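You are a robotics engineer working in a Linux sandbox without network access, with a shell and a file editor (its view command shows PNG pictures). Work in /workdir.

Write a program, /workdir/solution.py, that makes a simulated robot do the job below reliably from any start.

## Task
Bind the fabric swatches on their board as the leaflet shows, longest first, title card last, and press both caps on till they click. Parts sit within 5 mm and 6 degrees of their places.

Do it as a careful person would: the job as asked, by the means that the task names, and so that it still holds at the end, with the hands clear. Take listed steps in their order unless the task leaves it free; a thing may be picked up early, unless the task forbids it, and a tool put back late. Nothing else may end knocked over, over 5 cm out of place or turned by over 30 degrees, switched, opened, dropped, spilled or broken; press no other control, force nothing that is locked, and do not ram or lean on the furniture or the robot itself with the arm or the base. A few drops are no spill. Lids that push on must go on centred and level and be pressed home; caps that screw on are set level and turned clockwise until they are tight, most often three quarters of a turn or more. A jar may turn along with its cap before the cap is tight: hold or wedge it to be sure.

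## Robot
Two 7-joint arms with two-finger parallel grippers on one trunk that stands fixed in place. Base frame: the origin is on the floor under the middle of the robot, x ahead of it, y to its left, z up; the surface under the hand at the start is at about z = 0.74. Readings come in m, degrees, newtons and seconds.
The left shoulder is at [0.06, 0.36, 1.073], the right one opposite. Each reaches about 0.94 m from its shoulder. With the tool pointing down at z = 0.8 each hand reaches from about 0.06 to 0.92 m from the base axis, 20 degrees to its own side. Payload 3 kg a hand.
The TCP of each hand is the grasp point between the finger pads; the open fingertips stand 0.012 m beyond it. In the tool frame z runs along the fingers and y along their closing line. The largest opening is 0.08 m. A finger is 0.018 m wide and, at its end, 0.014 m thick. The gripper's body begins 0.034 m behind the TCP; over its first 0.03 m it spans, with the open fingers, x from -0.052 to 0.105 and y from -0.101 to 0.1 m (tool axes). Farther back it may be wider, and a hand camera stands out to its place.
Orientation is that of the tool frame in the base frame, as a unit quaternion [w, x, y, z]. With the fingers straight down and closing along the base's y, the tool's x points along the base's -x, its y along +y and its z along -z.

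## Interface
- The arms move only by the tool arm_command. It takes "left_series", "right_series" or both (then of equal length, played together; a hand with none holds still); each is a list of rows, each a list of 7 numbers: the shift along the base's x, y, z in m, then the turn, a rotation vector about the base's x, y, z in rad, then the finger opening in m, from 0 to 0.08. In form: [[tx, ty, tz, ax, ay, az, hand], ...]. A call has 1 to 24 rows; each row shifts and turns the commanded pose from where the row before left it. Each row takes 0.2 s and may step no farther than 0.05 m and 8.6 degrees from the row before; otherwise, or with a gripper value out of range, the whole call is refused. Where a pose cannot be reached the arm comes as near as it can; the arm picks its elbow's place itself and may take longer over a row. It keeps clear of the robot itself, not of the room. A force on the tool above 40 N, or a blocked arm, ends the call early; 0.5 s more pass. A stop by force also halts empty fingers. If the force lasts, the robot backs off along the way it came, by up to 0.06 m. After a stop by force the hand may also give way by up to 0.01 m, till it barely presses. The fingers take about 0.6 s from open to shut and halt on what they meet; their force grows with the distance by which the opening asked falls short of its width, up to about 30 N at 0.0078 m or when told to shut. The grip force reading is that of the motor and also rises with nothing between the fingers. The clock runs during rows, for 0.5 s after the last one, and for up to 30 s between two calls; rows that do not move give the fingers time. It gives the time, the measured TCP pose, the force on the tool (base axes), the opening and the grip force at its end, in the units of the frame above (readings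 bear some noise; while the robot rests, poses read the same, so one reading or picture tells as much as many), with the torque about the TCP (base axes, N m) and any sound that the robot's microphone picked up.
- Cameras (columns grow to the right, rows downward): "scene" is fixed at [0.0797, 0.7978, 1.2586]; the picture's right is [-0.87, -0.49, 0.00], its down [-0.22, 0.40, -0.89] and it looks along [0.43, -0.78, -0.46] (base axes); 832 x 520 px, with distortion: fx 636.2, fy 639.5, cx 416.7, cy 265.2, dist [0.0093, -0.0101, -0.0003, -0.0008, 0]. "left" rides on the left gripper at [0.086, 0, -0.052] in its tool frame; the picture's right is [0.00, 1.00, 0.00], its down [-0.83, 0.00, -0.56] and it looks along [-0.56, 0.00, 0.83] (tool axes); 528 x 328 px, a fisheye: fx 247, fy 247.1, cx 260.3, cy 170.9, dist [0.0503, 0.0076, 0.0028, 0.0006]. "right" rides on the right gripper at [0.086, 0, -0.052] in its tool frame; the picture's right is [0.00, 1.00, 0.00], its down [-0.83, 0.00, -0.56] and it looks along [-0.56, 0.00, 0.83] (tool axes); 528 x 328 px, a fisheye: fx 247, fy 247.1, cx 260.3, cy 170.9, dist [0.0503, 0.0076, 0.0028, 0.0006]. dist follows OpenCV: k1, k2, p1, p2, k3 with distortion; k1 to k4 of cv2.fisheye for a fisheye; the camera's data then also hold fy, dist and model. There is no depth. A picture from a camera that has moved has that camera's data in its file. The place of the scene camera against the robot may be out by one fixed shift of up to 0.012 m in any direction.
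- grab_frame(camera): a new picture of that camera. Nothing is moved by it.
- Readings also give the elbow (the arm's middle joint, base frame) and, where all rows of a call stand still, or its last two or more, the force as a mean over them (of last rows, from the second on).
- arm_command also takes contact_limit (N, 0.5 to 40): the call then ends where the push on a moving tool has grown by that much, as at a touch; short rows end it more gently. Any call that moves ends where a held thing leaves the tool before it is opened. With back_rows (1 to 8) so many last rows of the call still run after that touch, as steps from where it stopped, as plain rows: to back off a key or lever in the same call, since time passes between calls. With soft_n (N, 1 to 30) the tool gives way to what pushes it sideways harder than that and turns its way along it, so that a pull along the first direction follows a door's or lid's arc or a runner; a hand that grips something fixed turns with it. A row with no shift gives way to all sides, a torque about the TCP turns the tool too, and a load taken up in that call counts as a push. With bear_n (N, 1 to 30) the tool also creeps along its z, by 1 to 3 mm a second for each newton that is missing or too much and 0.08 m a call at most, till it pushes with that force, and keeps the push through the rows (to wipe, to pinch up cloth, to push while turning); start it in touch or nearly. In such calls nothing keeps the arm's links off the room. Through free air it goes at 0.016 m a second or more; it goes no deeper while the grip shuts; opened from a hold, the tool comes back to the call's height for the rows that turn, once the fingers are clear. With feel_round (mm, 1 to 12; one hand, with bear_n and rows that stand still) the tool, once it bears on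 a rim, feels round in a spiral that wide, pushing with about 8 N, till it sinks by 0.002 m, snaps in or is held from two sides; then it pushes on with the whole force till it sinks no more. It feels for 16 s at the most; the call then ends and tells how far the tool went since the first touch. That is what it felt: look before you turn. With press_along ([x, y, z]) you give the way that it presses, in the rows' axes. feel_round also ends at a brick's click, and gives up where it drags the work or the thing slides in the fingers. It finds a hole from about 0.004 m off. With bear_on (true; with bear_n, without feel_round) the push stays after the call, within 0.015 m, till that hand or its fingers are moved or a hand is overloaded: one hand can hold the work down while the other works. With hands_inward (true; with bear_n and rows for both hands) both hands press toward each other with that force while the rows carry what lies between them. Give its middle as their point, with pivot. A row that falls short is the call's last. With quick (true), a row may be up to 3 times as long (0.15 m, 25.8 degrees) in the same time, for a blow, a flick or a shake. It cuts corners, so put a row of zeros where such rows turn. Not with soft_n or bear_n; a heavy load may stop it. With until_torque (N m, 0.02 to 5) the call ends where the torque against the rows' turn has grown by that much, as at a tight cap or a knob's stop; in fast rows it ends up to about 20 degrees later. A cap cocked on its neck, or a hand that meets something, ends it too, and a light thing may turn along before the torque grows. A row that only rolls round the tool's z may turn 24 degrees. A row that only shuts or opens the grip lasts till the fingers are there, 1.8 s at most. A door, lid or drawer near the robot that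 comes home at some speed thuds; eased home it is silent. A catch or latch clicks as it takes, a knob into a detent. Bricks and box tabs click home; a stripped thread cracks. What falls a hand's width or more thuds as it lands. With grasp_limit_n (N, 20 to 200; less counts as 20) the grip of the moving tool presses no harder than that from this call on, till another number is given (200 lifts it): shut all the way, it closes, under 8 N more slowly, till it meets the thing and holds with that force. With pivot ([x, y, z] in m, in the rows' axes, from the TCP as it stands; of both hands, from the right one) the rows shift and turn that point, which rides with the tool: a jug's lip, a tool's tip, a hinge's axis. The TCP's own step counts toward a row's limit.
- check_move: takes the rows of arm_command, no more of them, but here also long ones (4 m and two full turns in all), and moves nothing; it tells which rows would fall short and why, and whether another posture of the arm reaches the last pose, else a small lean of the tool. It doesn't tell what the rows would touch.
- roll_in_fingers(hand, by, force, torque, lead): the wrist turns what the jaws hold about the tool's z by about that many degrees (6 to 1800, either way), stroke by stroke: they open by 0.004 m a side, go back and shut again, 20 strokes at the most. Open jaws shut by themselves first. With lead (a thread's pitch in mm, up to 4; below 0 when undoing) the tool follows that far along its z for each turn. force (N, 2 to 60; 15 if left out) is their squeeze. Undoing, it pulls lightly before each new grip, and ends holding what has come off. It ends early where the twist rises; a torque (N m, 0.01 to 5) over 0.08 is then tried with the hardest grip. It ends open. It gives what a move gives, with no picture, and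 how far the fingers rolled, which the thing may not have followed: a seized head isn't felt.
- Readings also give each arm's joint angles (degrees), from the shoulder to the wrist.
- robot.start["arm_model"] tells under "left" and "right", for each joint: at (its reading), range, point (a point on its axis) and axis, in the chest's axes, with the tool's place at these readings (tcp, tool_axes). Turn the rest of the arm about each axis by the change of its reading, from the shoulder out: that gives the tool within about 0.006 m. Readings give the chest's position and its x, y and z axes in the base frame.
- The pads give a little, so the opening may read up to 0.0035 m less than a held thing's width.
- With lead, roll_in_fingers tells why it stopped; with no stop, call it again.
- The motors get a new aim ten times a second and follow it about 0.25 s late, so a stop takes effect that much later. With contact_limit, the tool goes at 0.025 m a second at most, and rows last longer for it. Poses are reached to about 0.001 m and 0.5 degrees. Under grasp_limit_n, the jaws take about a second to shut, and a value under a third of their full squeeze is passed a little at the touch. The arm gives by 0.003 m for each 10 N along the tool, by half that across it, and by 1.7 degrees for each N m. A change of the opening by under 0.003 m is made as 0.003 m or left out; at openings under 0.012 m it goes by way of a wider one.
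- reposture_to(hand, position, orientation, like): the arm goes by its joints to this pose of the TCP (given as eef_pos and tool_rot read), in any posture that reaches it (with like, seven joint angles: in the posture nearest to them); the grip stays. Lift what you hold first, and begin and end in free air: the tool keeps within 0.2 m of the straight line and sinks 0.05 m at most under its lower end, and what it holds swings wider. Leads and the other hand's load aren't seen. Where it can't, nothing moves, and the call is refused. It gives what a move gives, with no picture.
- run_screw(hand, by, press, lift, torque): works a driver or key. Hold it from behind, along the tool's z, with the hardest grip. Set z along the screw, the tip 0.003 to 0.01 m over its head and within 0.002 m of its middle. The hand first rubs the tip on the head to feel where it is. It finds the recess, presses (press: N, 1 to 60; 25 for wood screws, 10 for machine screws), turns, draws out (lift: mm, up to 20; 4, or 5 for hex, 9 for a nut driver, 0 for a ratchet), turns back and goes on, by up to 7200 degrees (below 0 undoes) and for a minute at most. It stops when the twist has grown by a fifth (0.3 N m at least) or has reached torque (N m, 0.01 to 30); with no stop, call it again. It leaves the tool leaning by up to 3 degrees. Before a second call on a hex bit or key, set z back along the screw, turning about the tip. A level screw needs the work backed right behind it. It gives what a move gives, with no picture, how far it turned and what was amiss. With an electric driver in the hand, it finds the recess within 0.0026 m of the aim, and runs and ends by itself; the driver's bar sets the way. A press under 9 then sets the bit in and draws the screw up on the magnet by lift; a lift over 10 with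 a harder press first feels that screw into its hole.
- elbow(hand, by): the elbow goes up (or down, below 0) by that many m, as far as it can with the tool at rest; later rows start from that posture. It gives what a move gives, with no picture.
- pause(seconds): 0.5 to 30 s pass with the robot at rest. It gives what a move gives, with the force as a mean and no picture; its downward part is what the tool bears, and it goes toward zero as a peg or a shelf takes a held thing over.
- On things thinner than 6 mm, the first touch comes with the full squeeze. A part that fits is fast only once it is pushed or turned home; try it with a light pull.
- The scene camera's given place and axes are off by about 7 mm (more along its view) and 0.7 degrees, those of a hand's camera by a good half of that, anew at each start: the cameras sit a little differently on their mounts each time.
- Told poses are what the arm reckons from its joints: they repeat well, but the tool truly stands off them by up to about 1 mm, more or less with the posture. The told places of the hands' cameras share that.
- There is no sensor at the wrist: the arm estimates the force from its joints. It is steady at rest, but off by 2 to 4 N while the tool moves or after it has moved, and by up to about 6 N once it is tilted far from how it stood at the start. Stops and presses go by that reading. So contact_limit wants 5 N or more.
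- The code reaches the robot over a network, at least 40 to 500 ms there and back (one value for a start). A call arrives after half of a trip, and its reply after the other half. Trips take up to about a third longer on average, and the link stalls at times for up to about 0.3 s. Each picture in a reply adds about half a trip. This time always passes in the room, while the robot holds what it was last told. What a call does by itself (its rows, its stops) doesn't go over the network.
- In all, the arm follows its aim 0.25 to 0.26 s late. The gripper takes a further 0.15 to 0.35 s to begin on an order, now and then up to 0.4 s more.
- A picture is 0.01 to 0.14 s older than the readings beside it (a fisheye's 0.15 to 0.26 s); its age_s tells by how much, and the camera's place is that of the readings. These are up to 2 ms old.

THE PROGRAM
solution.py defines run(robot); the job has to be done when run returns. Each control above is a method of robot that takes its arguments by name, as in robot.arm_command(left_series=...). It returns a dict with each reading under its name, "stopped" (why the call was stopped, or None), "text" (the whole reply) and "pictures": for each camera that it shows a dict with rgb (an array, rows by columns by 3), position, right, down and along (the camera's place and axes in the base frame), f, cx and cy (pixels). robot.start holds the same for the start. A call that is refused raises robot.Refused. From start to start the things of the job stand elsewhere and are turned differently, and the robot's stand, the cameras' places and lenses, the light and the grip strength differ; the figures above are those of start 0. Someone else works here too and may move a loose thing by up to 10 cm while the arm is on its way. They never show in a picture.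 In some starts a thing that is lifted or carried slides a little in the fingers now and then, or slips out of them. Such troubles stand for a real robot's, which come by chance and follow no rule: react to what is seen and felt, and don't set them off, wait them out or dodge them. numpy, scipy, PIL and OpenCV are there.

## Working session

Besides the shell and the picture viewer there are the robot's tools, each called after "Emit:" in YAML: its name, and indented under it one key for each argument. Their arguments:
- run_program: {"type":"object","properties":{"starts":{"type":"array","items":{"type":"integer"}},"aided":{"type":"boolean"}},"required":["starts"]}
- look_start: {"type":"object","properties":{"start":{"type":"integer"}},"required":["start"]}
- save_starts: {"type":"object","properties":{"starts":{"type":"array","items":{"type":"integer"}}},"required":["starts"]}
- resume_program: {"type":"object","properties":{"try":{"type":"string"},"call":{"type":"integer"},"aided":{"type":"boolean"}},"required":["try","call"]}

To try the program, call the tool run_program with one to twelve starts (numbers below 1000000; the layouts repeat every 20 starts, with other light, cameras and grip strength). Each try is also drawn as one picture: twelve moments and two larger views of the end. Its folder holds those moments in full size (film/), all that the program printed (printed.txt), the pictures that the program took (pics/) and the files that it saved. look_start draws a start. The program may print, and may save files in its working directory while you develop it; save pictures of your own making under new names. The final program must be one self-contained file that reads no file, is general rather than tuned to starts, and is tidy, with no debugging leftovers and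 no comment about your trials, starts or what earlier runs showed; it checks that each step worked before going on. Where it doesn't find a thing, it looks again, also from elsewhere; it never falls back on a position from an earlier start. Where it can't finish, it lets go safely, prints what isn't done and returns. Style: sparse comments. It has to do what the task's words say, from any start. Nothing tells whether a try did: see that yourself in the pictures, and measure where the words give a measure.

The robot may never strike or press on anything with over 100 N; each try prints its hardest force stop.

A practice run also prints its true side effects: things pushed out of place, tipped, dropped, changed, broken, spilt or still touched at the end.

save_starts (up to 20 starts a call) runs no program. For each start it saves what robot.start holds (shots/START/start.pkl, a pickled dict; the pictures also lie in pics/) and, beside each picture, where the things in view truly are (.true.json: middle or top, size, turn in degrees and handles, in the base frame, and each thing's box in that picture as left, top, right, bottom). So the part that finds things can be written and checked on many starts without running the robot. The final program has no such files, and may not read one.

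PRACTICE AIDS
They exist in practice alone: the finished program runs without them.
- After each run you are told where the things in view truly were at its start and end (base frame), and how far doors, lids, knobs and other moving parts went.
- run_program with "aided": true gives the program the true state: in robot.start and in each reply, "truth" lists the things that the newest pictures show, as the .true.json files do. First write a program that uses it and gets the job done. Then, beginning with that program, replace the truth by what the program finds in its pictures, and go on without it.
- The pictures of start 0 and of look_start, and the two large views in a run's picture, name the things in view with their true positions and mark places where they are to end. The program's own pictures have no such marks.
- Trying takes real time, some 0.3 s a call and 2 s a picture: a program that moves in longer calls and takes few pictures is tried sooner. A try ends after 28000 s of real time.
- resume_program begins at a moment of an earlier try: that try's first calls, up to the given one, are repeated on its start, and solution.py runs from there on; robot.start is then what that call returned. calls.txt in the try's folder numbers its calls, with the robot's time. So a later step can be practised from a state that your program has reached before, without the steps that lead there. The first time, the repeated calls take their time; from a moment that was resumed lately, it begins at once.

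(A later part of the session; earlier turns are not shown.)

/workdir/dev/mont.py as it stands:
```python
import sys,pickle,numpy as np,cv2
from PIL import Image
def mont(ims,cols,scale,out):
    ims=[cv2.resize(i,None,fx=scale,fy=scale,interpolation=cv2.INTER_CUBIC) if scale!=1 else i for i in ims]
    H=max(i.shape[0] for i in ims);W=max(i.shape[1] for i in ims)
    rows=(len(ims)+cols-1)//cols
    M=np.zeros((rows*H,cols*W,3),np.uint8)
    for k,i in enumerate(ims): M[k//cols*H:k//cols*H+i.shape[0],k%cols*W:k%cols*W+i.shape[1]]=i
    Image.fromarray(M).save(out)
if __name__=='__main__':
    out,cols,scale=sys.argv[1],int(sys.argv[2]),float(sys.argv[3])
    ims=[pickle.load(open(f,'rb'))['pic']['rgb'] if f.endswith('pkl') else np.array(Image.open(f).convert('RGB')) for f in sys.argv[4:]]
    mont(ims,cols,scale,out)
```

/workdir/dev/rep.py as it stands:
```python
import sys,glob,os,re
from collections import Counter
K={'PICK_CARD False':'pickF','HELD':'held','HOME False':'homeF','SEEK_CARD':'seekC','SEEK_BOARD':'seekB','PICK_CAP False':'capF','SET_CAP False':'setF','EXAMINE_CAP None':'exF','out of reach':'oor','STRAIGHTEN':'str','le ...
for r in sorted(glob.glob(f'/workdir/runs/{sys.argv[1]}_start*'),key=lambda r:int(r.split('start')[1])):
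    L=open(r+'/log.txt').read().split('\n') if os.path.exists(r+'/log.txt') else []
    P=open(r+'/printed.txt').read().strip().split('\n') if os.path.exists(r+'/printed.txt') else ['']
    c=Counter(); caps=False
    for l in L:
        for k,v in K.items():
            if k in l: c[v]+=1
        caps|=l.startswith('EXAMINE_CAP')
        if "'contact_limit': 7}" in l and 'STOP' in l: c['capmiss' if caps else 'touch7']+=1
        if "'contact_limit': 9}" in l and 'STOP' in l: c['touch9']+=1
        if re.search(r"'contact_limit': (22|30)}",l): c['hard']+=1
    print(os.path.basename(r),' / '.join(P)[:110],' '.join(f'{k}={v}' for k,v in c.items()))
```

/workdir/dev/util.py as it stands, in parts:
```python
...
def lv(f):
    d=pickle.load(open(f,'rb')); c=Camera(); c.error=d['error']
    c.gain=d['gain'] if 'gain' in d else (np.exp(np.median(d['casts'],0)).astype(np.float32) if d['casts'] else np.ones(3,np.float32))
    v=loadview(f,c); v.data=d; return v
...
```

Emit:
run_program:
  starts: [1,9,12,15,16,19]
  aided: true

```text
start 1: the program ran to its end; ended at 379 s after 264 calls; force stops 0; side effects: none; picture: runs/017_start1/film.png
truly, at the start (base frame, m): swatch board middle [0.677, 0.0, 0.771], turned -90.0 degrees; fabric swatch middle [0.58, -0.214, 0.753], turned -79.0 degrees; fabric swatch middle [0.591, 0.302, 0.753], turned -102.0 degrees; fabric swatch middle [0.554, 0.132, 0.753], turned -102.0 degrees; fabric swatch middle [0.614, -0.384, 0.753], turned -79.0 degrees; fabric swatch middle [0.609, 0.387, 0.753], turned -102.0 degrees; fabric swatch middle [0.563, -0.128, 0.753], turned -79.0 degrees; fabric swatch middle [0.572, 0.217, 0.753], turned -102.0 degrees; title card middle [0.597, -0.299, 0.753], turned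 -79.0 degrees; brass cap middle [0.514, -0.043, 0.748], turned -96.0 degrees; brass cap middle [0.537, -0.001, 0.748], turned -144.0 degrees; card rest middle [0.589, -0.256, 0.745], turned -79.0 degrees; card rest middle [0.582, 0.26, 0.745], turned -102.0 degrees
truly, at the end (base frame, m): swatch board middle [0.68, 0.0, 0.771], turned -90.0 degrees; fabric swatch middle [0.676, 0.0, 0.754], turned -90.0 degrees; fabric swatch middle [0.668, 0.001, 0.759], turned -90.0 degrees; fabric swatch middle [0.692, 0.001, 0.764], turned -90.0 degrees; fabric swatch middle [0.699, 0.0, 0.769], turned -90.0 degrees; fabric swatch middle [0.707, 0.001, 0.774], turned -90.0 degrees; fabric swatch middle [0.714, 0.0, 0.779], turned -90.0 degrees; fabric swatch middle [0.721, 0.0, 0.784], turned -90.0 degrees; title card middle [0.729, 0.0, 0.789], turned -90.0 degrees; brass cap middle [0.747, -0.016, 0.8], turned -141.0 degrees; brass cap middle [0.747, 0.016, 0.8], turned -110.0 degrees; card rest middle [0.582, 0.26, 0.745], turned -102.0 degrees; card rest middle [0.589, -0.256, 0.745], turned -79.0 degrees; mitten pack middle [0.64, -0.78, 0.748], turned -4.0 degrees; folded bib middle [0.5, -0.78, 0.748], turned 3.0 degrees
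Done: all cards are bound and both caps are on.

start 9: the program ran to its end; ended at 551 s after 351 calls; force stops 0; side effects: none; picture: runs/017_start9/film.png
truly, at the start (base frame, m): swatch board middle [0.718, 0.018, 0.771], turned -91.0 degrees; fabric swatch middle [0.671, -0.168, 0.753], turned -89.0 degrees; fabric swatch middle [0.673, 0.326, 0.753], turned -74.0 degrees; fabric swatch middle [0.722, 0.159, 0.753], turned -74.0 degrees; fabric swatch middle [0.672, -0.342, 0.753], turned -89.0 degrees; fabric swatch middle [0.648, 0.41, 0.753], turned -74.0 degrees; fabric swatch middle [0.67, -0.081, 0.753], turned -89.0 degrees; fabric swatch middle [0.697, 0.243, 0.753], turned -74.0 degrees; title card middle [0.672, -0.255, 0.753], turned -89.0 degrees; brass cap middle [0.812, -0.086, 0.748], turned 92.0 degrees; brass cap middle [0.542, -0.152, 0.748], turned 167.0 degrees; card rest middle [0.671, -0.211, 0.745], turned -89.0 degrees; card rest middle [0.685, 0.285, 0.745], turned -74.0 degrees
truly, at the end (base frame, m): swatch board middle [0.721, 0.014, 0.771], turned -92.0 degrees; fabric swatch middle [0.717, 0.016, 0.754], turned -93.0 degrees; fabric swatch middle [0.725, 0.013, 0.759], turned -92.0 degrees; fabric swatch middle [0.733, 0.014, 0.764], turned -92.0 degrees; fabric swatch middle [0.74, 0.015, 0.769], turned -93.0 degrees; fabric swatch middle [0.748, 0.014, 0.774], turned -92.0 degrees; fabric swatch middle [0.755, 0.014, 0.779], turned -93.0 degrees; fabric swatch middle [0.763, 0.013, 0.784], turned -92.0 degrees; title card middle [0.77, 0.013, 0.789], turned -92.0 degrees; brass cap middle [0.789, 0.028, 0.8], turned 170.0 degrees; brass cap middle [0.788, -0.004, 0.8], turned -137.0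 degrees; card rest middle [0.684, 0.287, 0.745], turned -73.0 degrees; card rest middle [0.671, -0.211, 0.745], turned -89.0 degrees; folded bib middle [0.55, -0.78, 0.748], turned 3.0 degrees; mitten pack middle [0.69, -0.78, 0.748], turned -4.0 degrees
Done: all cards are bound and both caps are on.

start 12: the program ran to its end; ended at 815 s after 491 calls; force stops 0; side effects: none; picture: runs/017_start12/film.png
truly, at the start (base frame, m): swatch board middle [0.737, 0.052, 0.771], turned 85.0 degrees; fabric swatch middle [0.724, -0.131, 0.753], turned -90.0 degrees; fabric swatch middle [0.703, 0.33, 0.753], turned -101.0 degrees; fabric swatch middle [0.669, 0.159, 0.753], turned -101.0 degrees; fabric swatch middle [0.724, -0.305, 0.753], turned -90.0 degrees; fabric swatch middle [0.72, 0.415, 0.753], turned -101.0 degrees; fabric swatch middle [0.724, -0.044, 0.753], turned -90.0 degrees; fabric swatch middle [0.686, 0.245, 0.753], turned -101.0 degrees; title card middle [0.724, -0.218, 0.753], turned -90.0 degrees; brass cap middle [0.52, 0.287, 0.748], turned 109.0 degrees; brass cap middle [0.606, -0.048, 0.748], turned -140.0 degrees; card rest middle [0.724, -0.174, 0.745], turned -90.0 degrees; card rest middle [0.695, 0.287, 0.745], turned -101.0 degrees; swatch leaflet middle [0.959, 0.053, 0.873], turned -92.0 degrees
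truly, at the end (base frame, m): swatch board middle [0.739, 0.052, 0.771], turned 85.0 degrees; fabric swatch middle [0.742, 0.053, 0.754], turned 86.0 degrees; fabric swatch middle [0.735, 0.052, 0.759], turned 84.0 degrees; fabric swatch middle [0.727, 0.053, 0.764], turned 84.0 degrees; fabric swatch middle [0.72, 0.054, 0.769], turned 85.0 degrees; fabric swatch middle [0.713, 0.054, 0.774], turned 85.0 degrees; fabric swatch middle [0.705, 0.055, 0.779], turned 86.0 degrees; fabric swatch middle [0.698, 0.056, 0.784], turned 86.0 degrees; title card middle [0.69, 0.057, 0.789], turned 86.0 degrees; brass cap middle [0.673, 0.074, 0.8], turned 137.0 degrees; brass cap middle [0.671, 0.042, 0.8], turned -120.0 degrees; card rest middle [0.695, 0.287, 0.745], turned -101.0 degrees; mitten pack middle [0.64, -0.73, 0.748], turned -4.0 degrees; folded bib middle [0.5, -0.73, 0.748], turned 3.0 degrees; card rest middle [0.724, -0.174, 0.745], turned -90.0 degrees; teal mailer left inner wall middle [0.538, -0.836, 0.741], turned to 0.0 degrees (shut 90.0, open 0.0)
truly, parts that move: teal mailer left inner wall turns from 90 (shut) to 0 (open) degrees: 0 at the start, 0 to 0 on the way, 0 at the end
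Done: all cards are bound and both caps are on.

start 15: the program ran to its end; ended at 471 s after 322 calls; force stops 0; side effects: none; picture: runs/017_start15/film.png
truly, at the start (base frame, m): swatch board middle [0.694, 0.103, 0.771], turned 95.0 degrees; fabric swatch middle [0.611, -0.097, 0.753], turned -77.0 degrees; fabric swatch middle [0.802, 0.391, 0.753], turned -87.0 degrees; fabric swatch middle [0.81, 0.217, 0.753], turned -87.0 degrees; fabric swatch middle [0.65, -0.267, 0.753], turned -77.0 degrees; fabric swatch middle [0.799, 0.478, 0.753], turned -87.0 degrees; fabric swatch middle [0.592, -0.012, 0.753], turned -77.0 degrees; fabric swatch middle [0.806, 0.304, 0.753], turned -87.0 degrees; title card middle [0.631, -0.182, 0.753], turned -77.0 degrees; brass cap middle [0.536, 0.116, 0.748], turned 67.0 degrees; brass cap middle [0.554, 0.161, 0.748], turned 65.0 degrees; card rest middle [0.621, -0.139, 0.745], turned -77.0 degrees; card rest middle [0.804, 0.348, 0.745], turned -87.0 degrees
truly, at the end (base frame, m): swatch board middle [0.694, 0.102, 0.771], turned 95.0 degrees; fabric swatch middle [0.697, 0.103, 0.754], turned 96.0 degrees; fabric swatch middle [0.69, 0.103, 0.759], turned 95.0 degrees; fabric swatch middle [0.682, 0.1, 0.764], turned 94.0 degrees; fabric swatch middle [0.675, 0.1, 0.769], turned 94.0 degrees; fabric swatch middle [0.667, 0.101, 0.774], turned 95.0 degrees; fabric swatch middle [0.66, 0.1, 0.779], turned 95.0 degrees; fabric swatch middle [0.652, 0.099, 0.784], turned 95.0 degrees; title card middle [0.645, 0.098, 0.789], turned 95.0 degrees; brass cap middle [0.628, 0.08, 0.8], turned 45.0 degrees; brass cap middle [0.625, 0.112, 0.8], turned 22.0 degrees; folded bib middle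 [0.55, -0.68, 0.748], turned 3.0 degrees; card rest middle [0.804, 0.348, 0.745], turned -87.0 degrees; mitten pack middle [0.69, -0.68, 0.748], turned -4.0 degrees; card rest middle [0.621, -0.139, 0.745], turned -77.0 degrees; teal mailer left inner wall middle [0.588, -0.786, 0.741], turned to 0.0 degrees (shut 90.0, open 0.0)
truly, parts that move: teal mailer left inner wall turns from 90 (shut) to 0 (open) degrees: 0 at the start, 0 to 0 on the way, 0 at the end
Done: all cards are bound and both caps are on.

start 16: the program ran to its end; ended at 418 s after 269 calls; force stops 0; side effects: none; picture: runs/017_start16/film.png
truly, at the start (base frame, m): swatch board middle [0.715, 0.006, 0.771], turned -90.0 degrees; fabric swatch middle [0.606, -0.2, 0.753], turned -81.0 degrees; fabric swatch middle [0.596, 0.276, 0.753], turned -71.0 degrees; fabric swatch middle [0.652, 0.111, 0.753], turned -71.0 degrees; fabric swatch middle [0.633, -0.372, 0.753], turned -81.0 degrees; fabric swatch middle [0.568, 0.359, 0.753], turned -71.0 degrees; fabric swatch middle [0.592, -0.114, 0.753], turned -81.0 degrees; fabric swatch middle [0.624, 0.194, 0.753], turned -71.0 degrees; title card middle [0.62, -0.286, 0.753], turned -81.0 degrees; brass cap middle [0.56, -0.04, 0.748], turned 34.0 degrees; brass cap middle [0.772, -0.108, 0.748], turned 118.0 degrees; card rest middle [0.61, 0.235, 0.745], turned -71.0 degrees; card rest middle [0.613, -0.243, 0.745], turned -81.0 degrees
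truly, at the end (base frame, m): swatch board middle [0.717, 0.01, 0.771], turned -89.0 degrees; fabric swatch middle [0.714, 0.01, 0.754], turned -89.0 degrees; fabric swatch middle [0.721, 0.01, 0.759], turned -89.0 degrees; fabric swatch middle [0.729, 0.01, 0.764], turned -89.0 degrees; fabric swatch middle [0.737, 0.01, 0.769], turned -89.0 degrees; fabric swatch middle [0.744, 0.01, 0.774], turned -89.0 degrees; fabric swatch middle [0.751, 0.011, 0.779], turned -89.0 degrees; fabric swatch middle [0.759, 0.01, 0.784], turned -89.0 degrees; title card middle [0.767, 0.011, 0.789], turned -89.0 degrees; brass cap middle [0.785, -0.005, 0.8], turned 7.0 degrees; brass cap middle [0.785, 0.027, 0.8], turned 116.0 degrees; card rest middle [0.613, -0.243, 0.745], turned -81.0 degrees; card rest middle [0.61, 0.235, 0.745], turned -71.0 degrees; folded bib middle [0.55, -0.78, 0.748], turned 3.0 degrees; mitten pack middle [0.69, -0.78, 0.748], turned -4.0 degrees
Done: all cards are bound and both caps are on.

start 19: the program ran to its end; ended at 506 s after 320 calls; force stops 0; side effects: none; picture: runs/017_start19/film.png
truly, at the start (base frame, m): swatch board middle [0.665, 0.14, 0.771], turned -99.0 degrees; fabric swatch middle [0.73, -0.114, 0.753], turned -77.0 degrees; fabric swatch middle [0.677, 0.416, 0.753], turned -89.0 degrees; fabric swatch middle [0.679, 0.242, 0.753], turned -89.0 degrees; fabric swatch middle [0.77, -0.284, 0.753], turned -77.0 degrees; fabric swatch middle [0.676, 0.503, 0.753], turned -89.0 degrees; fabric swatch middle [0.71, -0.03, 0.753], turned -77.0 degrees; fabric swatch middle [0.678, 0.329, 0.753], turned -89.0 degrees; title card middle [0.75, -0.199, 0.753], turned -77.0 degrees; brass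 cap middle [0.819, 0.089, 0.748], turned 36.0 degrees; brass cap middle [0.543, -0.013, 0.748], turned 119.0 degrees; card rest middle [0.678, 0.372, 0.745], turned -89.0 degrees; card rest middle [0.74, -0.157, 0.745], turned -77.0 degrees
truly, at the end (base frame, m): swatch board middle [0.577, 0.164, 0.771], turned -99.0 degrees; fabric swatch middle [0.574, 0.164, 0.754], turned -98.0 degrees; fabric swatch middle [0.581, 0.164, 0.759], turned -98.0 degrees; fabric swatch middle [0.588, 0.163, 0.764], turned -99.0 degrees; fabric swatch middle [0.596, 0.161, 0.769], turned -99.0 degrees; fabric swatch middle [0.603, 0.159, 0.774], turned -98.0 degrees; fabric swatch middle [0.611, 0.159, 0.779], turned -98.0 degrees; fabric swatch middle [0.618, 0.159, 0.784], turned -98.0 degrees; title card middle [0.625, 0.157, 0.789], turned -98.0 degrees; brass cap middle [0.646, 0.17, 0.8], turned 35.0 degrees; brass cap middle [0.641, 0.138, 0.8], turned 139.0 degrees; card rest middle [0.678, 0.372, 0.745], turned -89.0 degrees; folded bib middle [0.6, -0.68, 0.748], turned 3.0 degrees; mitten pack middle [0.74, -0.68, 0.748], turned -4.0 degrees; card rest middle [0.74, -0.157, 0.745], turned -77.0 degrees; teal mailer left inner wall middle [0.638, -0.786, 0.741], turned to 0.0 degrees (shut 90.0, open 0.0)
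truly, parts that move: teal mailer left inner wall turns from 90 (shut) to 0 (open) degrees: 0 at the start, 0 to 0 on the way, 0 at the end; teal mailer left wall top turns from 90 (shut) to 0 (open) degrees: 0 at the start, 0 to 0 on the way, 0 at the end
Done: all cards are bound and both caps are on.
```

```bash
cd /workdir; python dev/rep.py 017; awk '/PLAN_CARD 1/{f=1} /PLAN_CARD 2/{f=0} f' runs/017_start1/log.txt | cut -c1-200 | sed 's/  */ /g'; grep -n "board (" runs/017_start19/log.txt | awk '{print $1,$3,$4,$6}' | tr '\n' ' '
```

```text
017_start1 Done: all cards are bound and both caps are on. slip=1
017_start9 Done: all cards are bound and both caps are on. seekB=1 oor=6 str=5 capmiss=1
017_start12 Done: all cards are bound and both caps are on. slip=1 seekC=3 seekB=13 held=2 put=2 oor=10 capF=5 str=5 capmiss=1
017_start15 Done: all cards are bound and both caps are on. seekB=2 homeF=1 capmiss=1
017_start16 Done: all cards are bound and both caps are on. 
017_start19 Done: all cards are bound and both caps are on. put=1 seekB=1 seekC=1 touch7=1 pickF=2
PLAN_CARD 1 left pos [-35.0, 0.0, 2.0] lean 20.0 roll 0.0 yaw -0.0 op 0.072 at [652.8, 288.9, 756.0] yaw -12 pitch 0 roll 0 sup 0.00 | err [-0.2, 0.3, 0.5] true tilt 0
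 play r 19 -> [0.5799, -0.4403, 0.921] hd -35 ln 5 F [0.7, 0.0, -0.2] op 0.0683 t 90.2 
 play l 11 -> [0.6186, 0.296, 0.8293] hd -12 ln 20 F [-0.7, -0.9, -0.1] op 0.0721 t 93.0 
 look v023.pkl
 play l 3 {'contact_limit': 9} -> [0.6187, 0.2961, 0.7859] hd -12 ln 20 F [0.7, 0.7, -0.8] op 0.0721 t 96.2 
 look v024.pkl
 play l 7 {'contact_limit': 9} -> [0.6188, 0.2956, 0.758] hd -12 ln 20 F [-1.2, 0.4, 1.9] op 0.0721 t 99.4 
 play l 4 {'grasp_limit_n': 20} -> [0.6189, 0.2957, 0.7581] hd -12 ln 20 F [-1.3, 0.8, 1.7] op 0.0554 t 101.7 
 play l 4 -> [0.6183, 0.2961, 0.8397] hd -12 ln 20 F [-0.5, -1.3, 0.5] op 0.0554 t 103.0 
PICK_CARD True
 look v025.pkl
REGARD_CARD pos [-34.4, 0.4, 2.1] lean 19.9 roll -0.2 yaw 0.3
 play l 13 -> [0.6783, -0.0002, 0.8294] hd 0 ln 19 F [-0.6, -0.7, 1.3] op 0.0496 t 106.0 STOP the held thing left the tool; the commanded p 
 look v026.pkl
REGARD_CARD None
THREAD_CARD 
 play l 7 -> [0.709, -0.0009, 0.8304] hd -0 ln 19 F [-0.9, 1.5, 2.3] op 0.0 t 108.0 
 look v027.pkl
 board ([744.3, -0.4, 802.0], -0.0, 32.2, 0.9)
SHOWS_CARD_HOME True
38: ([732.1, 129.8, -9.3, 39: ([732.3, 129.8, -10.4, 40: ([731.8, 130.1, -9.0, 47: ([643.0, 154.0, -8.6, 93: ([644.0, 154.3, -9.1, 120: ([643.5, 153.1, -8.3, 135: ([643.3, 153.4, -8.5, 152: ([643.8, 153.6, -8.5, 167: ([643.7, 153.8, -8.4, 191: ([644.1, 153.7, -8.7, 205: ([643.8, 153.9, -8.4, 222: ([643.7, 153.5, -8.4, 238: ([643.6, 153.5, -8.3, 255: ([644.3, 154.1, -8.4, 268: ([643.7, 154.0, -8.4, 285: ([644.3, 153.5, -8.4, 305: ([643.5, 153.6, -8.7, 322: ([644.1, 153.5, -8.5, 342: ([644.1, 153.8, -8.7, 359: ([644.0, 153.4, -8.5, 379: ([643.6, 153.6, -8.3, 403: ([644.1, 153.7, -8.8, 440: ([643.7, 153.5, -8.0, 453: ([639.5, 149.1, -20.0, 
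```

```bash
cd /workdir/dev; cat > /tmp/a.py <<'E'
import sys; sys.path.insert(0,"/workdir/dev")
from util import *
v=lv('../runs/017_start1/v027.pkl'); w=lv('../runs/017_start1/v026.pkl')
for u in (w,v): print([ (t['centre'],t['tilt'],t['yaw']) for t in u.truth if t['name']=='fabric swatch' and abs(t['centre'][1])<0.05])
mont([w.rgb.astype(np.uint8),v.rgb.astype(np.uint8)],2,1.5,'/tmp/o.png')
E
python /tmp/a.py; sed -n 40,100p ../runs/017_start19/log.txt | cut -c1-170 | sed 's/  */ /g'
```

```text
[([0.674, 0.0, 0.754], 0, -90.0), ([0.666, 0.0, 0.759], 0, -91.0)]
[([0.674, 0.0, 0.754], 0, -90.0), ([0.666, 0.0, 0.759], 0, -91.0)]
 board ([731.8, 130.1, 802.0], -9.0, 31.6, 0.8)
 board None
 board None
 board None
 board None
 board None
 board None
 board ([643.0, 154.0, 802.0], -8.6, 32.0, 0.9)
 board None
 board None
 board None
 board None
PLAN_CARD 0 right pos [-42.0, -0.0, 2.0] lean 20.0 roll 0.0 yaw 0.0 op 0.072 at [799.6, -98.8, 756.0] yaw 13 pitch 0 roll 0 sup 0.00 | err [0.5, -1.0, 0.5] true tilt 0
 play r 9 -> [0.7589, -0.1089, 0.8296] hd 13 ln 20 F [0.6, -1.0, 0.4] op 0.0719 t 65.6 
 look v016.pkl
 play r 3 {'contact_limit': 9} -> [0.7588, -0.1081, 0.787] hd 14 ln 20 F [0.0, -0.9, 1.0] op 0.0719 t 69.0 
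 look v017.pkl
 play r 7 {'contact_limit': 9} -> [0.7585, -0.1089, 0.758] hd 14 ln 20 F [0.2, -1.5, 1.2] op 0.0719 t 72.4 
 play r 4 {'grasp_limit_n': 20} -> [0.7584, -0.1089, 0.757] hd 13 ln 20 F [0.6, -1.8, 1.0] op 0.0554 t 74.7 
 play r 4 -> [0.7586, -0.1085, 0.8407] hd 13 ln 20 F [0.2, -0.9, 0.6] op 0.0554 t 76.2 
PICK_CARD True
 look v018.pkl
REGARD_CARD pos [-42.0, 0.7, 0.3] lean 20.2 roll -1.3 yaw 0.6
 play r 11 -> [0.6583, 0.1428, 0.8269] hd -8 ln 20 F [0.1, -0.6, 0.4] op 0.0554 t 79.5 
 look v019.pkl
REGARD_CARD pos [-42.6, 0.8, -0.1] lean 20.1 roll -1.0 yaw 0.7
 board None
 play r 6 -> [0.6694, 0.1355, 0.89] hd -8 ln 20 F [0.6, -0.7, -0.2] op 0.0554 t 81.8 
 look v020.pkl
 board None
 play r 5 -> [0.747, 0.1364, 0.8896] hd -8 ln 20 F [0.4, -1.0, 1.4] op 0.0554 t 83.8 
 look v021.pkl
 board None
 play r 5 -> [0.6747, 0.2015, 0.8903] hd -8 ln 20 F [0.5, 0.0, 0.5] op 0.0554 t 85.8 
 look v022.pkl
 board None
 play r 5 -> [0.5966, 0.1887, 0.8901] hd -8 ln 20 F [1.1, 0.1, 0.5] op 0.0554 t 87.8 
 look v023.pkl
 board None
 play r 5 -> [0.5967, 0.0834, 0.8901] hd -8 ln 20 F [-0.2, -1.5, 1.2] op 0.0554 t 89.9 
 look v024.pkl
 board None
 play r 5 -> [0.6969, 0.05, 0.8897] hd -8 ln 20 F [2.0, 0.7, -0.2] op 0.0554 t 91.9 
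 look v025.pkl
 board None
PUT_DOWN
 play r 7 -> [0.5597, -0.0988, 0.84] hd -10 ln 20 F [0.0, 0.0, 0.9] op 0.0554 t 95.0 
 play r 9 {'contact_limit': 9} -> [0.5606, -0.1007, 0.7561] hd -10 ln 20 F [0.8, -0.3, 1.9] op 0.0554 t 100.1 
 play r 4 -> [0.5606, -0.1007, 0.7562] hd -10 ln 20 F [0.8, -0.3, 2.3] op 0.0676 t 102.0 
 play r 4 -> [0.5609, -0.1007, 0.8399] hd -10 ln 20 F [0.0, 0.7, 1.4] op 0.0676 t 103.5 
 play r 15 -> [0.5796, -0.4401, 0.9193] hd -35 ln 5 F [0.4, 1.9, -0.2] op 0.0676 t 107.3 
 play l 11 -> [0.6693, 0.1396, 0.8898] hd -9 ln 20 F [-0.8, -0.1, -1.1] op 0.08 t 110.2 
 look v026.pkl
 board ([644.0, 154.3, 802.0], -9.1, 32.0, 0.9)
SEEK_BOARD None
THREAD_CARD 
 play l 13 -> [0.5803, 0.4401, 0.9201] hd 35 ln 5 F [0.5, -0.6, -1.4] op 0.08 t 113.9 
 play r 5 -> [0.5197, -0.4193, 0.8909] hd -19 ln 20 F [1.7, 1.1, 2.5] op 0.0676 t 115.7 
 look v027.pkl
 play r 5 -> [0.6096, -0.4214, 0.8899] hd -17 ln 20 F [-1.4, -0.7, 0.5] op 0.0676 t 117.8 
 look v028.pkl
```

View /tmp/o.png

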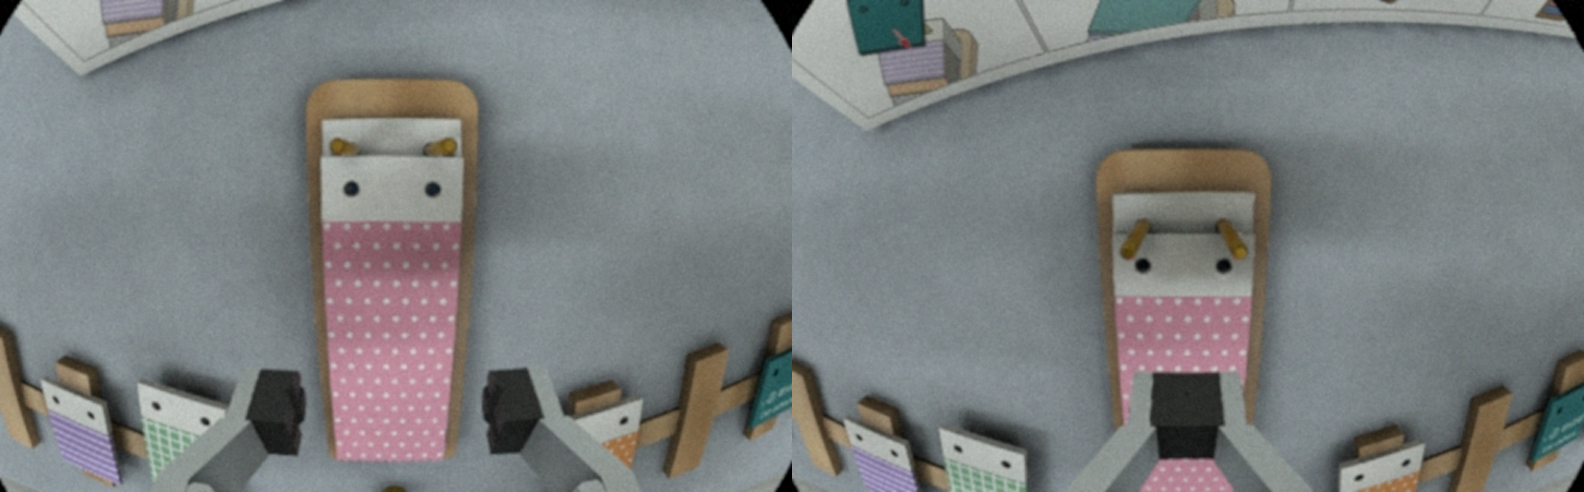

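```bash
cd /workdir; short() { sed 's/  */ /g; s/F \[[^]]*\]//; s/{.contact_limit.: \([0-9]*\)}/cl\1/; s/ t [0-9.]*//' | cut -c1-${1:-150}; }; grep -n -v "^  play\|REGARD" runs/017_start12/log.txt | sed -n '30,400p' | awk '{ if ($2=="look") printf "%s ", substr($3,1,4); else if ($2=="board") printf "%s ", ($3=="None")?"-":"B"; else print }' | short 170 | head -70
```

```text
B - - - - 52:PLAN_CARD 0 right pos [-42.0, 0.0, 2.0] lean -4.0 roll 0.0 yaw -0.0 op 0.072 at [795.1, -130.7, 756.0] yaw 0 pitch 0 roll 0 sup 0.00 | err [0.1, 0.1, 0.5] tr
v016 v017 60:PICK_CARD True
v018 63:THREAD_CARD 
v019 v020 68:SEEK_CARD at [800.1, -134.6, 756.0] yaw -2 pitch 0 roll 0 sup 1.00 | err [0.2, -0.6, 0.5] true tilt 0
69:PLAN_CARD 0 right pos [-42.0, -0.0, 2.0] lean -4.0 roll 0.0 yaw -0.0 op 0.072 at [800.1, -134.6, 756.0] yaw -2 pitch 0 roll 0 sup 1.00 | err [0.2, -0.6, 0.5] true tilt
v021 v022 77:PICK_CARD True
v023 v024 B v025 v026 100:THREAD_CARD 
v027 B 104:SHOWS_CARD_HOME True
105:PLAN_CARD 1 left pos [-35.0, 0.0, 2.0] lean 4.0 roll 0.0 yaw 0.0 op 0.072 at [766.0, 318.0, 756.0] yaw -11 pitch 0 roll 0 sup 0.00 | err [0.7, 0.3, 0.5] true tilt 0
v028 v029 114:PICK_CARD True
v030 v031 B v032 v033 130:THREAD_CARD 
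v034 B 134:SHOWS_CARD_HOME True
135:PLAN_CARD 2 left pos [-15.0, -0.0, 2.0] lean -12.0 roll 0.0 yaw 0.0 op 0.072 at [724.2, 147.6, 756.0] yaw -11 pitch 0 roll 0 sup 1.00 | err [0.2, -1.0, 0.5] true tilt
v035 v036 143:PICK_CARD True
v037 v038 B v039 v040 161:THREAD_CARD 
v041 - 165:SHOWS_CARD_HOME True
166:PLAN_CARD 3 right pos [-35.0, 0.0, 2.0] lean -12.0 roll 0.0 yaw 0.0 op 0.072 at [773.1, -306.1, 756.0] yaw 0 pitch 0 roll 0 sup 1.00 | err [0.6, -1.5, 0.5] true tilt 
v042 v043 175:PICK_CARD True
v044 v045 - v046 B 185:SEEK_BOARD None
v047 - v048 B 193:SEEK_BOARD None
v049 - v050 B 201:SEEK_BOARD None
v051 - v052 B 209:SEEK_BOARD None
v053 - v054 B 217:SEEK_BOARD None
v055 - v056 B 225:SEEK_BOARD None
226:THREAD_CARD HELD
227:PUT_DOWN
v057 v058 237:SEEK_CARD at [486.7, 46.7, 745.0] yaw 170 pitch 0 roll 0 sup 0.97 | err [0.5, 0.2, 0.5] true tilt 0
238:PLAN_CARD 3 left pos [-35.0, 0.0, 8.7] lean 4.0 roll 0.0 yaw -0.0 op 0.072 at [486.7, 46.7, 745.0] yaw 170 pitch 0 roll 0 sup 0.97 | err [0.5, 0.2, 0.5] true tilt 0
v059 v060 246:PICK_CARD True
v061 v062 B v063 v064 268:THREAD_CARD 
v065 B 272:SHOWS_CARD_HOME True
273:PLAN_CARD 4 left pos [-35.0, 0.0, 2.6] lean 4.0 roll 0.0 yaw -0.0 op 0.072 at [760.2, 408.1, 756.0] yaw -11 pitch 0 roll 0 sup 0.95 | err [-0.0, 1.2, 0.5] true tilt 0
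v066 v067 281:PICK_CARD True
v068 v069 B v070 v071 298:THREAD_CARD 
v072 B 302:SHOWS_CARD_HOME True
303:PLAN_CARD 5 left pos [-42.0, 0.0, 2.1] lean 4.0 roll 0.0 yaw 0.0 op 0.072 at [757.1, -43.5, 756.0] yaw -0 pitch 0 roll 0 sup 1.00 | err [-0.4, 0.5, 0.5] true tilt 0
v073 v074 311:PICK_CARD True
v075 v076 B v077 v078 327:THREAD_CARD 
v079 B 331:SHOWS_CARD_HOME True
332:PLAN_CARD 6 left pos [-35.0, 0.0, 2.1] lean 4.0 roll 0.0 yaw 0.0 op 0.072 at [711.8, 238.8, 756.0] yaw -11 pitch 0 roll 0 sup 1.00 | err [0.3, -1.2, 0.5] true tilt 0
v080 v081 340:PICK_CARD True
v082 v083 B v084 v085 363:THREAD_CARD 
v086 B 367:SHOWS_CARD_HOME True
368:PLAN_CARD 7 right pos [-35.0, 0.0, 2.0] lean -12.0 roll 0.0 yaw 0.0 op 0.072 at [742.3, -218.7, 756.0] yaw 0 pitch 0 roll 0 sup 0.94 | err [-0.2, -0.7, 0.5] true tilt
v087 v088 377:PICK_CARD True
v089 v090 - v091 B 387:SEEK_BOARD None
v092 - v093 B 395:SEEK_BOARD None
v094 - v095 B 403:SEEK_BOARD None
v096 - v097 B 411:SEEK_BOARD None
v098 - v099 B 419:SEEK_BOARD None
v100 - v101 B 427:SEEK_BOARD None
428:THREAD_CARD HELD
429:PUT_DOWN
v102 v103 439:SEEK_CARD at [525.8, 26.6, 745.0] yaw 170 pitch 0 roll 0 sup 0.96 | err [0.0, 0.2, 0.5] true tilt 0
440:PLAN_CARD 7 left pos [-35.0, 0.0, 8.7] lean 4.0 roll 0.0 yaw -0.0 op 0.072 at [525.8, 26.6, 745.0] yaw 170 pitch 0 roll 0 sup 0.96 | err [0.0, 0.2, 0.5] true tilt 0
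v104 v105 448:PICK_CARD True
v106 v107 B v108 v109 467:THREAD_CARD 
v110 B 471:SHOWS_CARD_HOME True
v111 v112 v113 479:EXAMINE_CAP at [606.6, -48.1, 748.3] dome -180/0 sup 0.86 | err [0.6, -0.1, 0.3] true tilt 0 yaw -140
480:PLAN_CAP right hd 0 lean 5 op 0.034 off [0.0, 0.0, 6.3]
v114 v115 v116 490:PICK_CAP True
v117 - v118 - v119 B 501:SEEK_BOARD None
v120 B v121 v122 v123 - 527:PRESS_CAP True
528:SET_CAP True
v124 v125 v126 536:EXAMINE_CAP at [520.3, 286.8, 747.9] dome -180/0 sup 0.89 | err [0.3, -0.2, -0.1] true tilt 0 yaw 109
537:PLAN_CAP left hd 20 lean 5 op 0.034 off [0.0, 0.0, 6.3]
v127 541:PICK_CAP False
542:STRAIGHTEN left
v128 v129 v130 550:EXAMINE_CAP at [520.2, 286.8, 747.8] dome -180/0 sup 0.84 | err [0.2, -0.2, -0.2] true tilt 0 yaw 109
551:PLAN_CAP left hd 20 lean 5 op 0.034 off [0.0, 0.0, 6.3]
```

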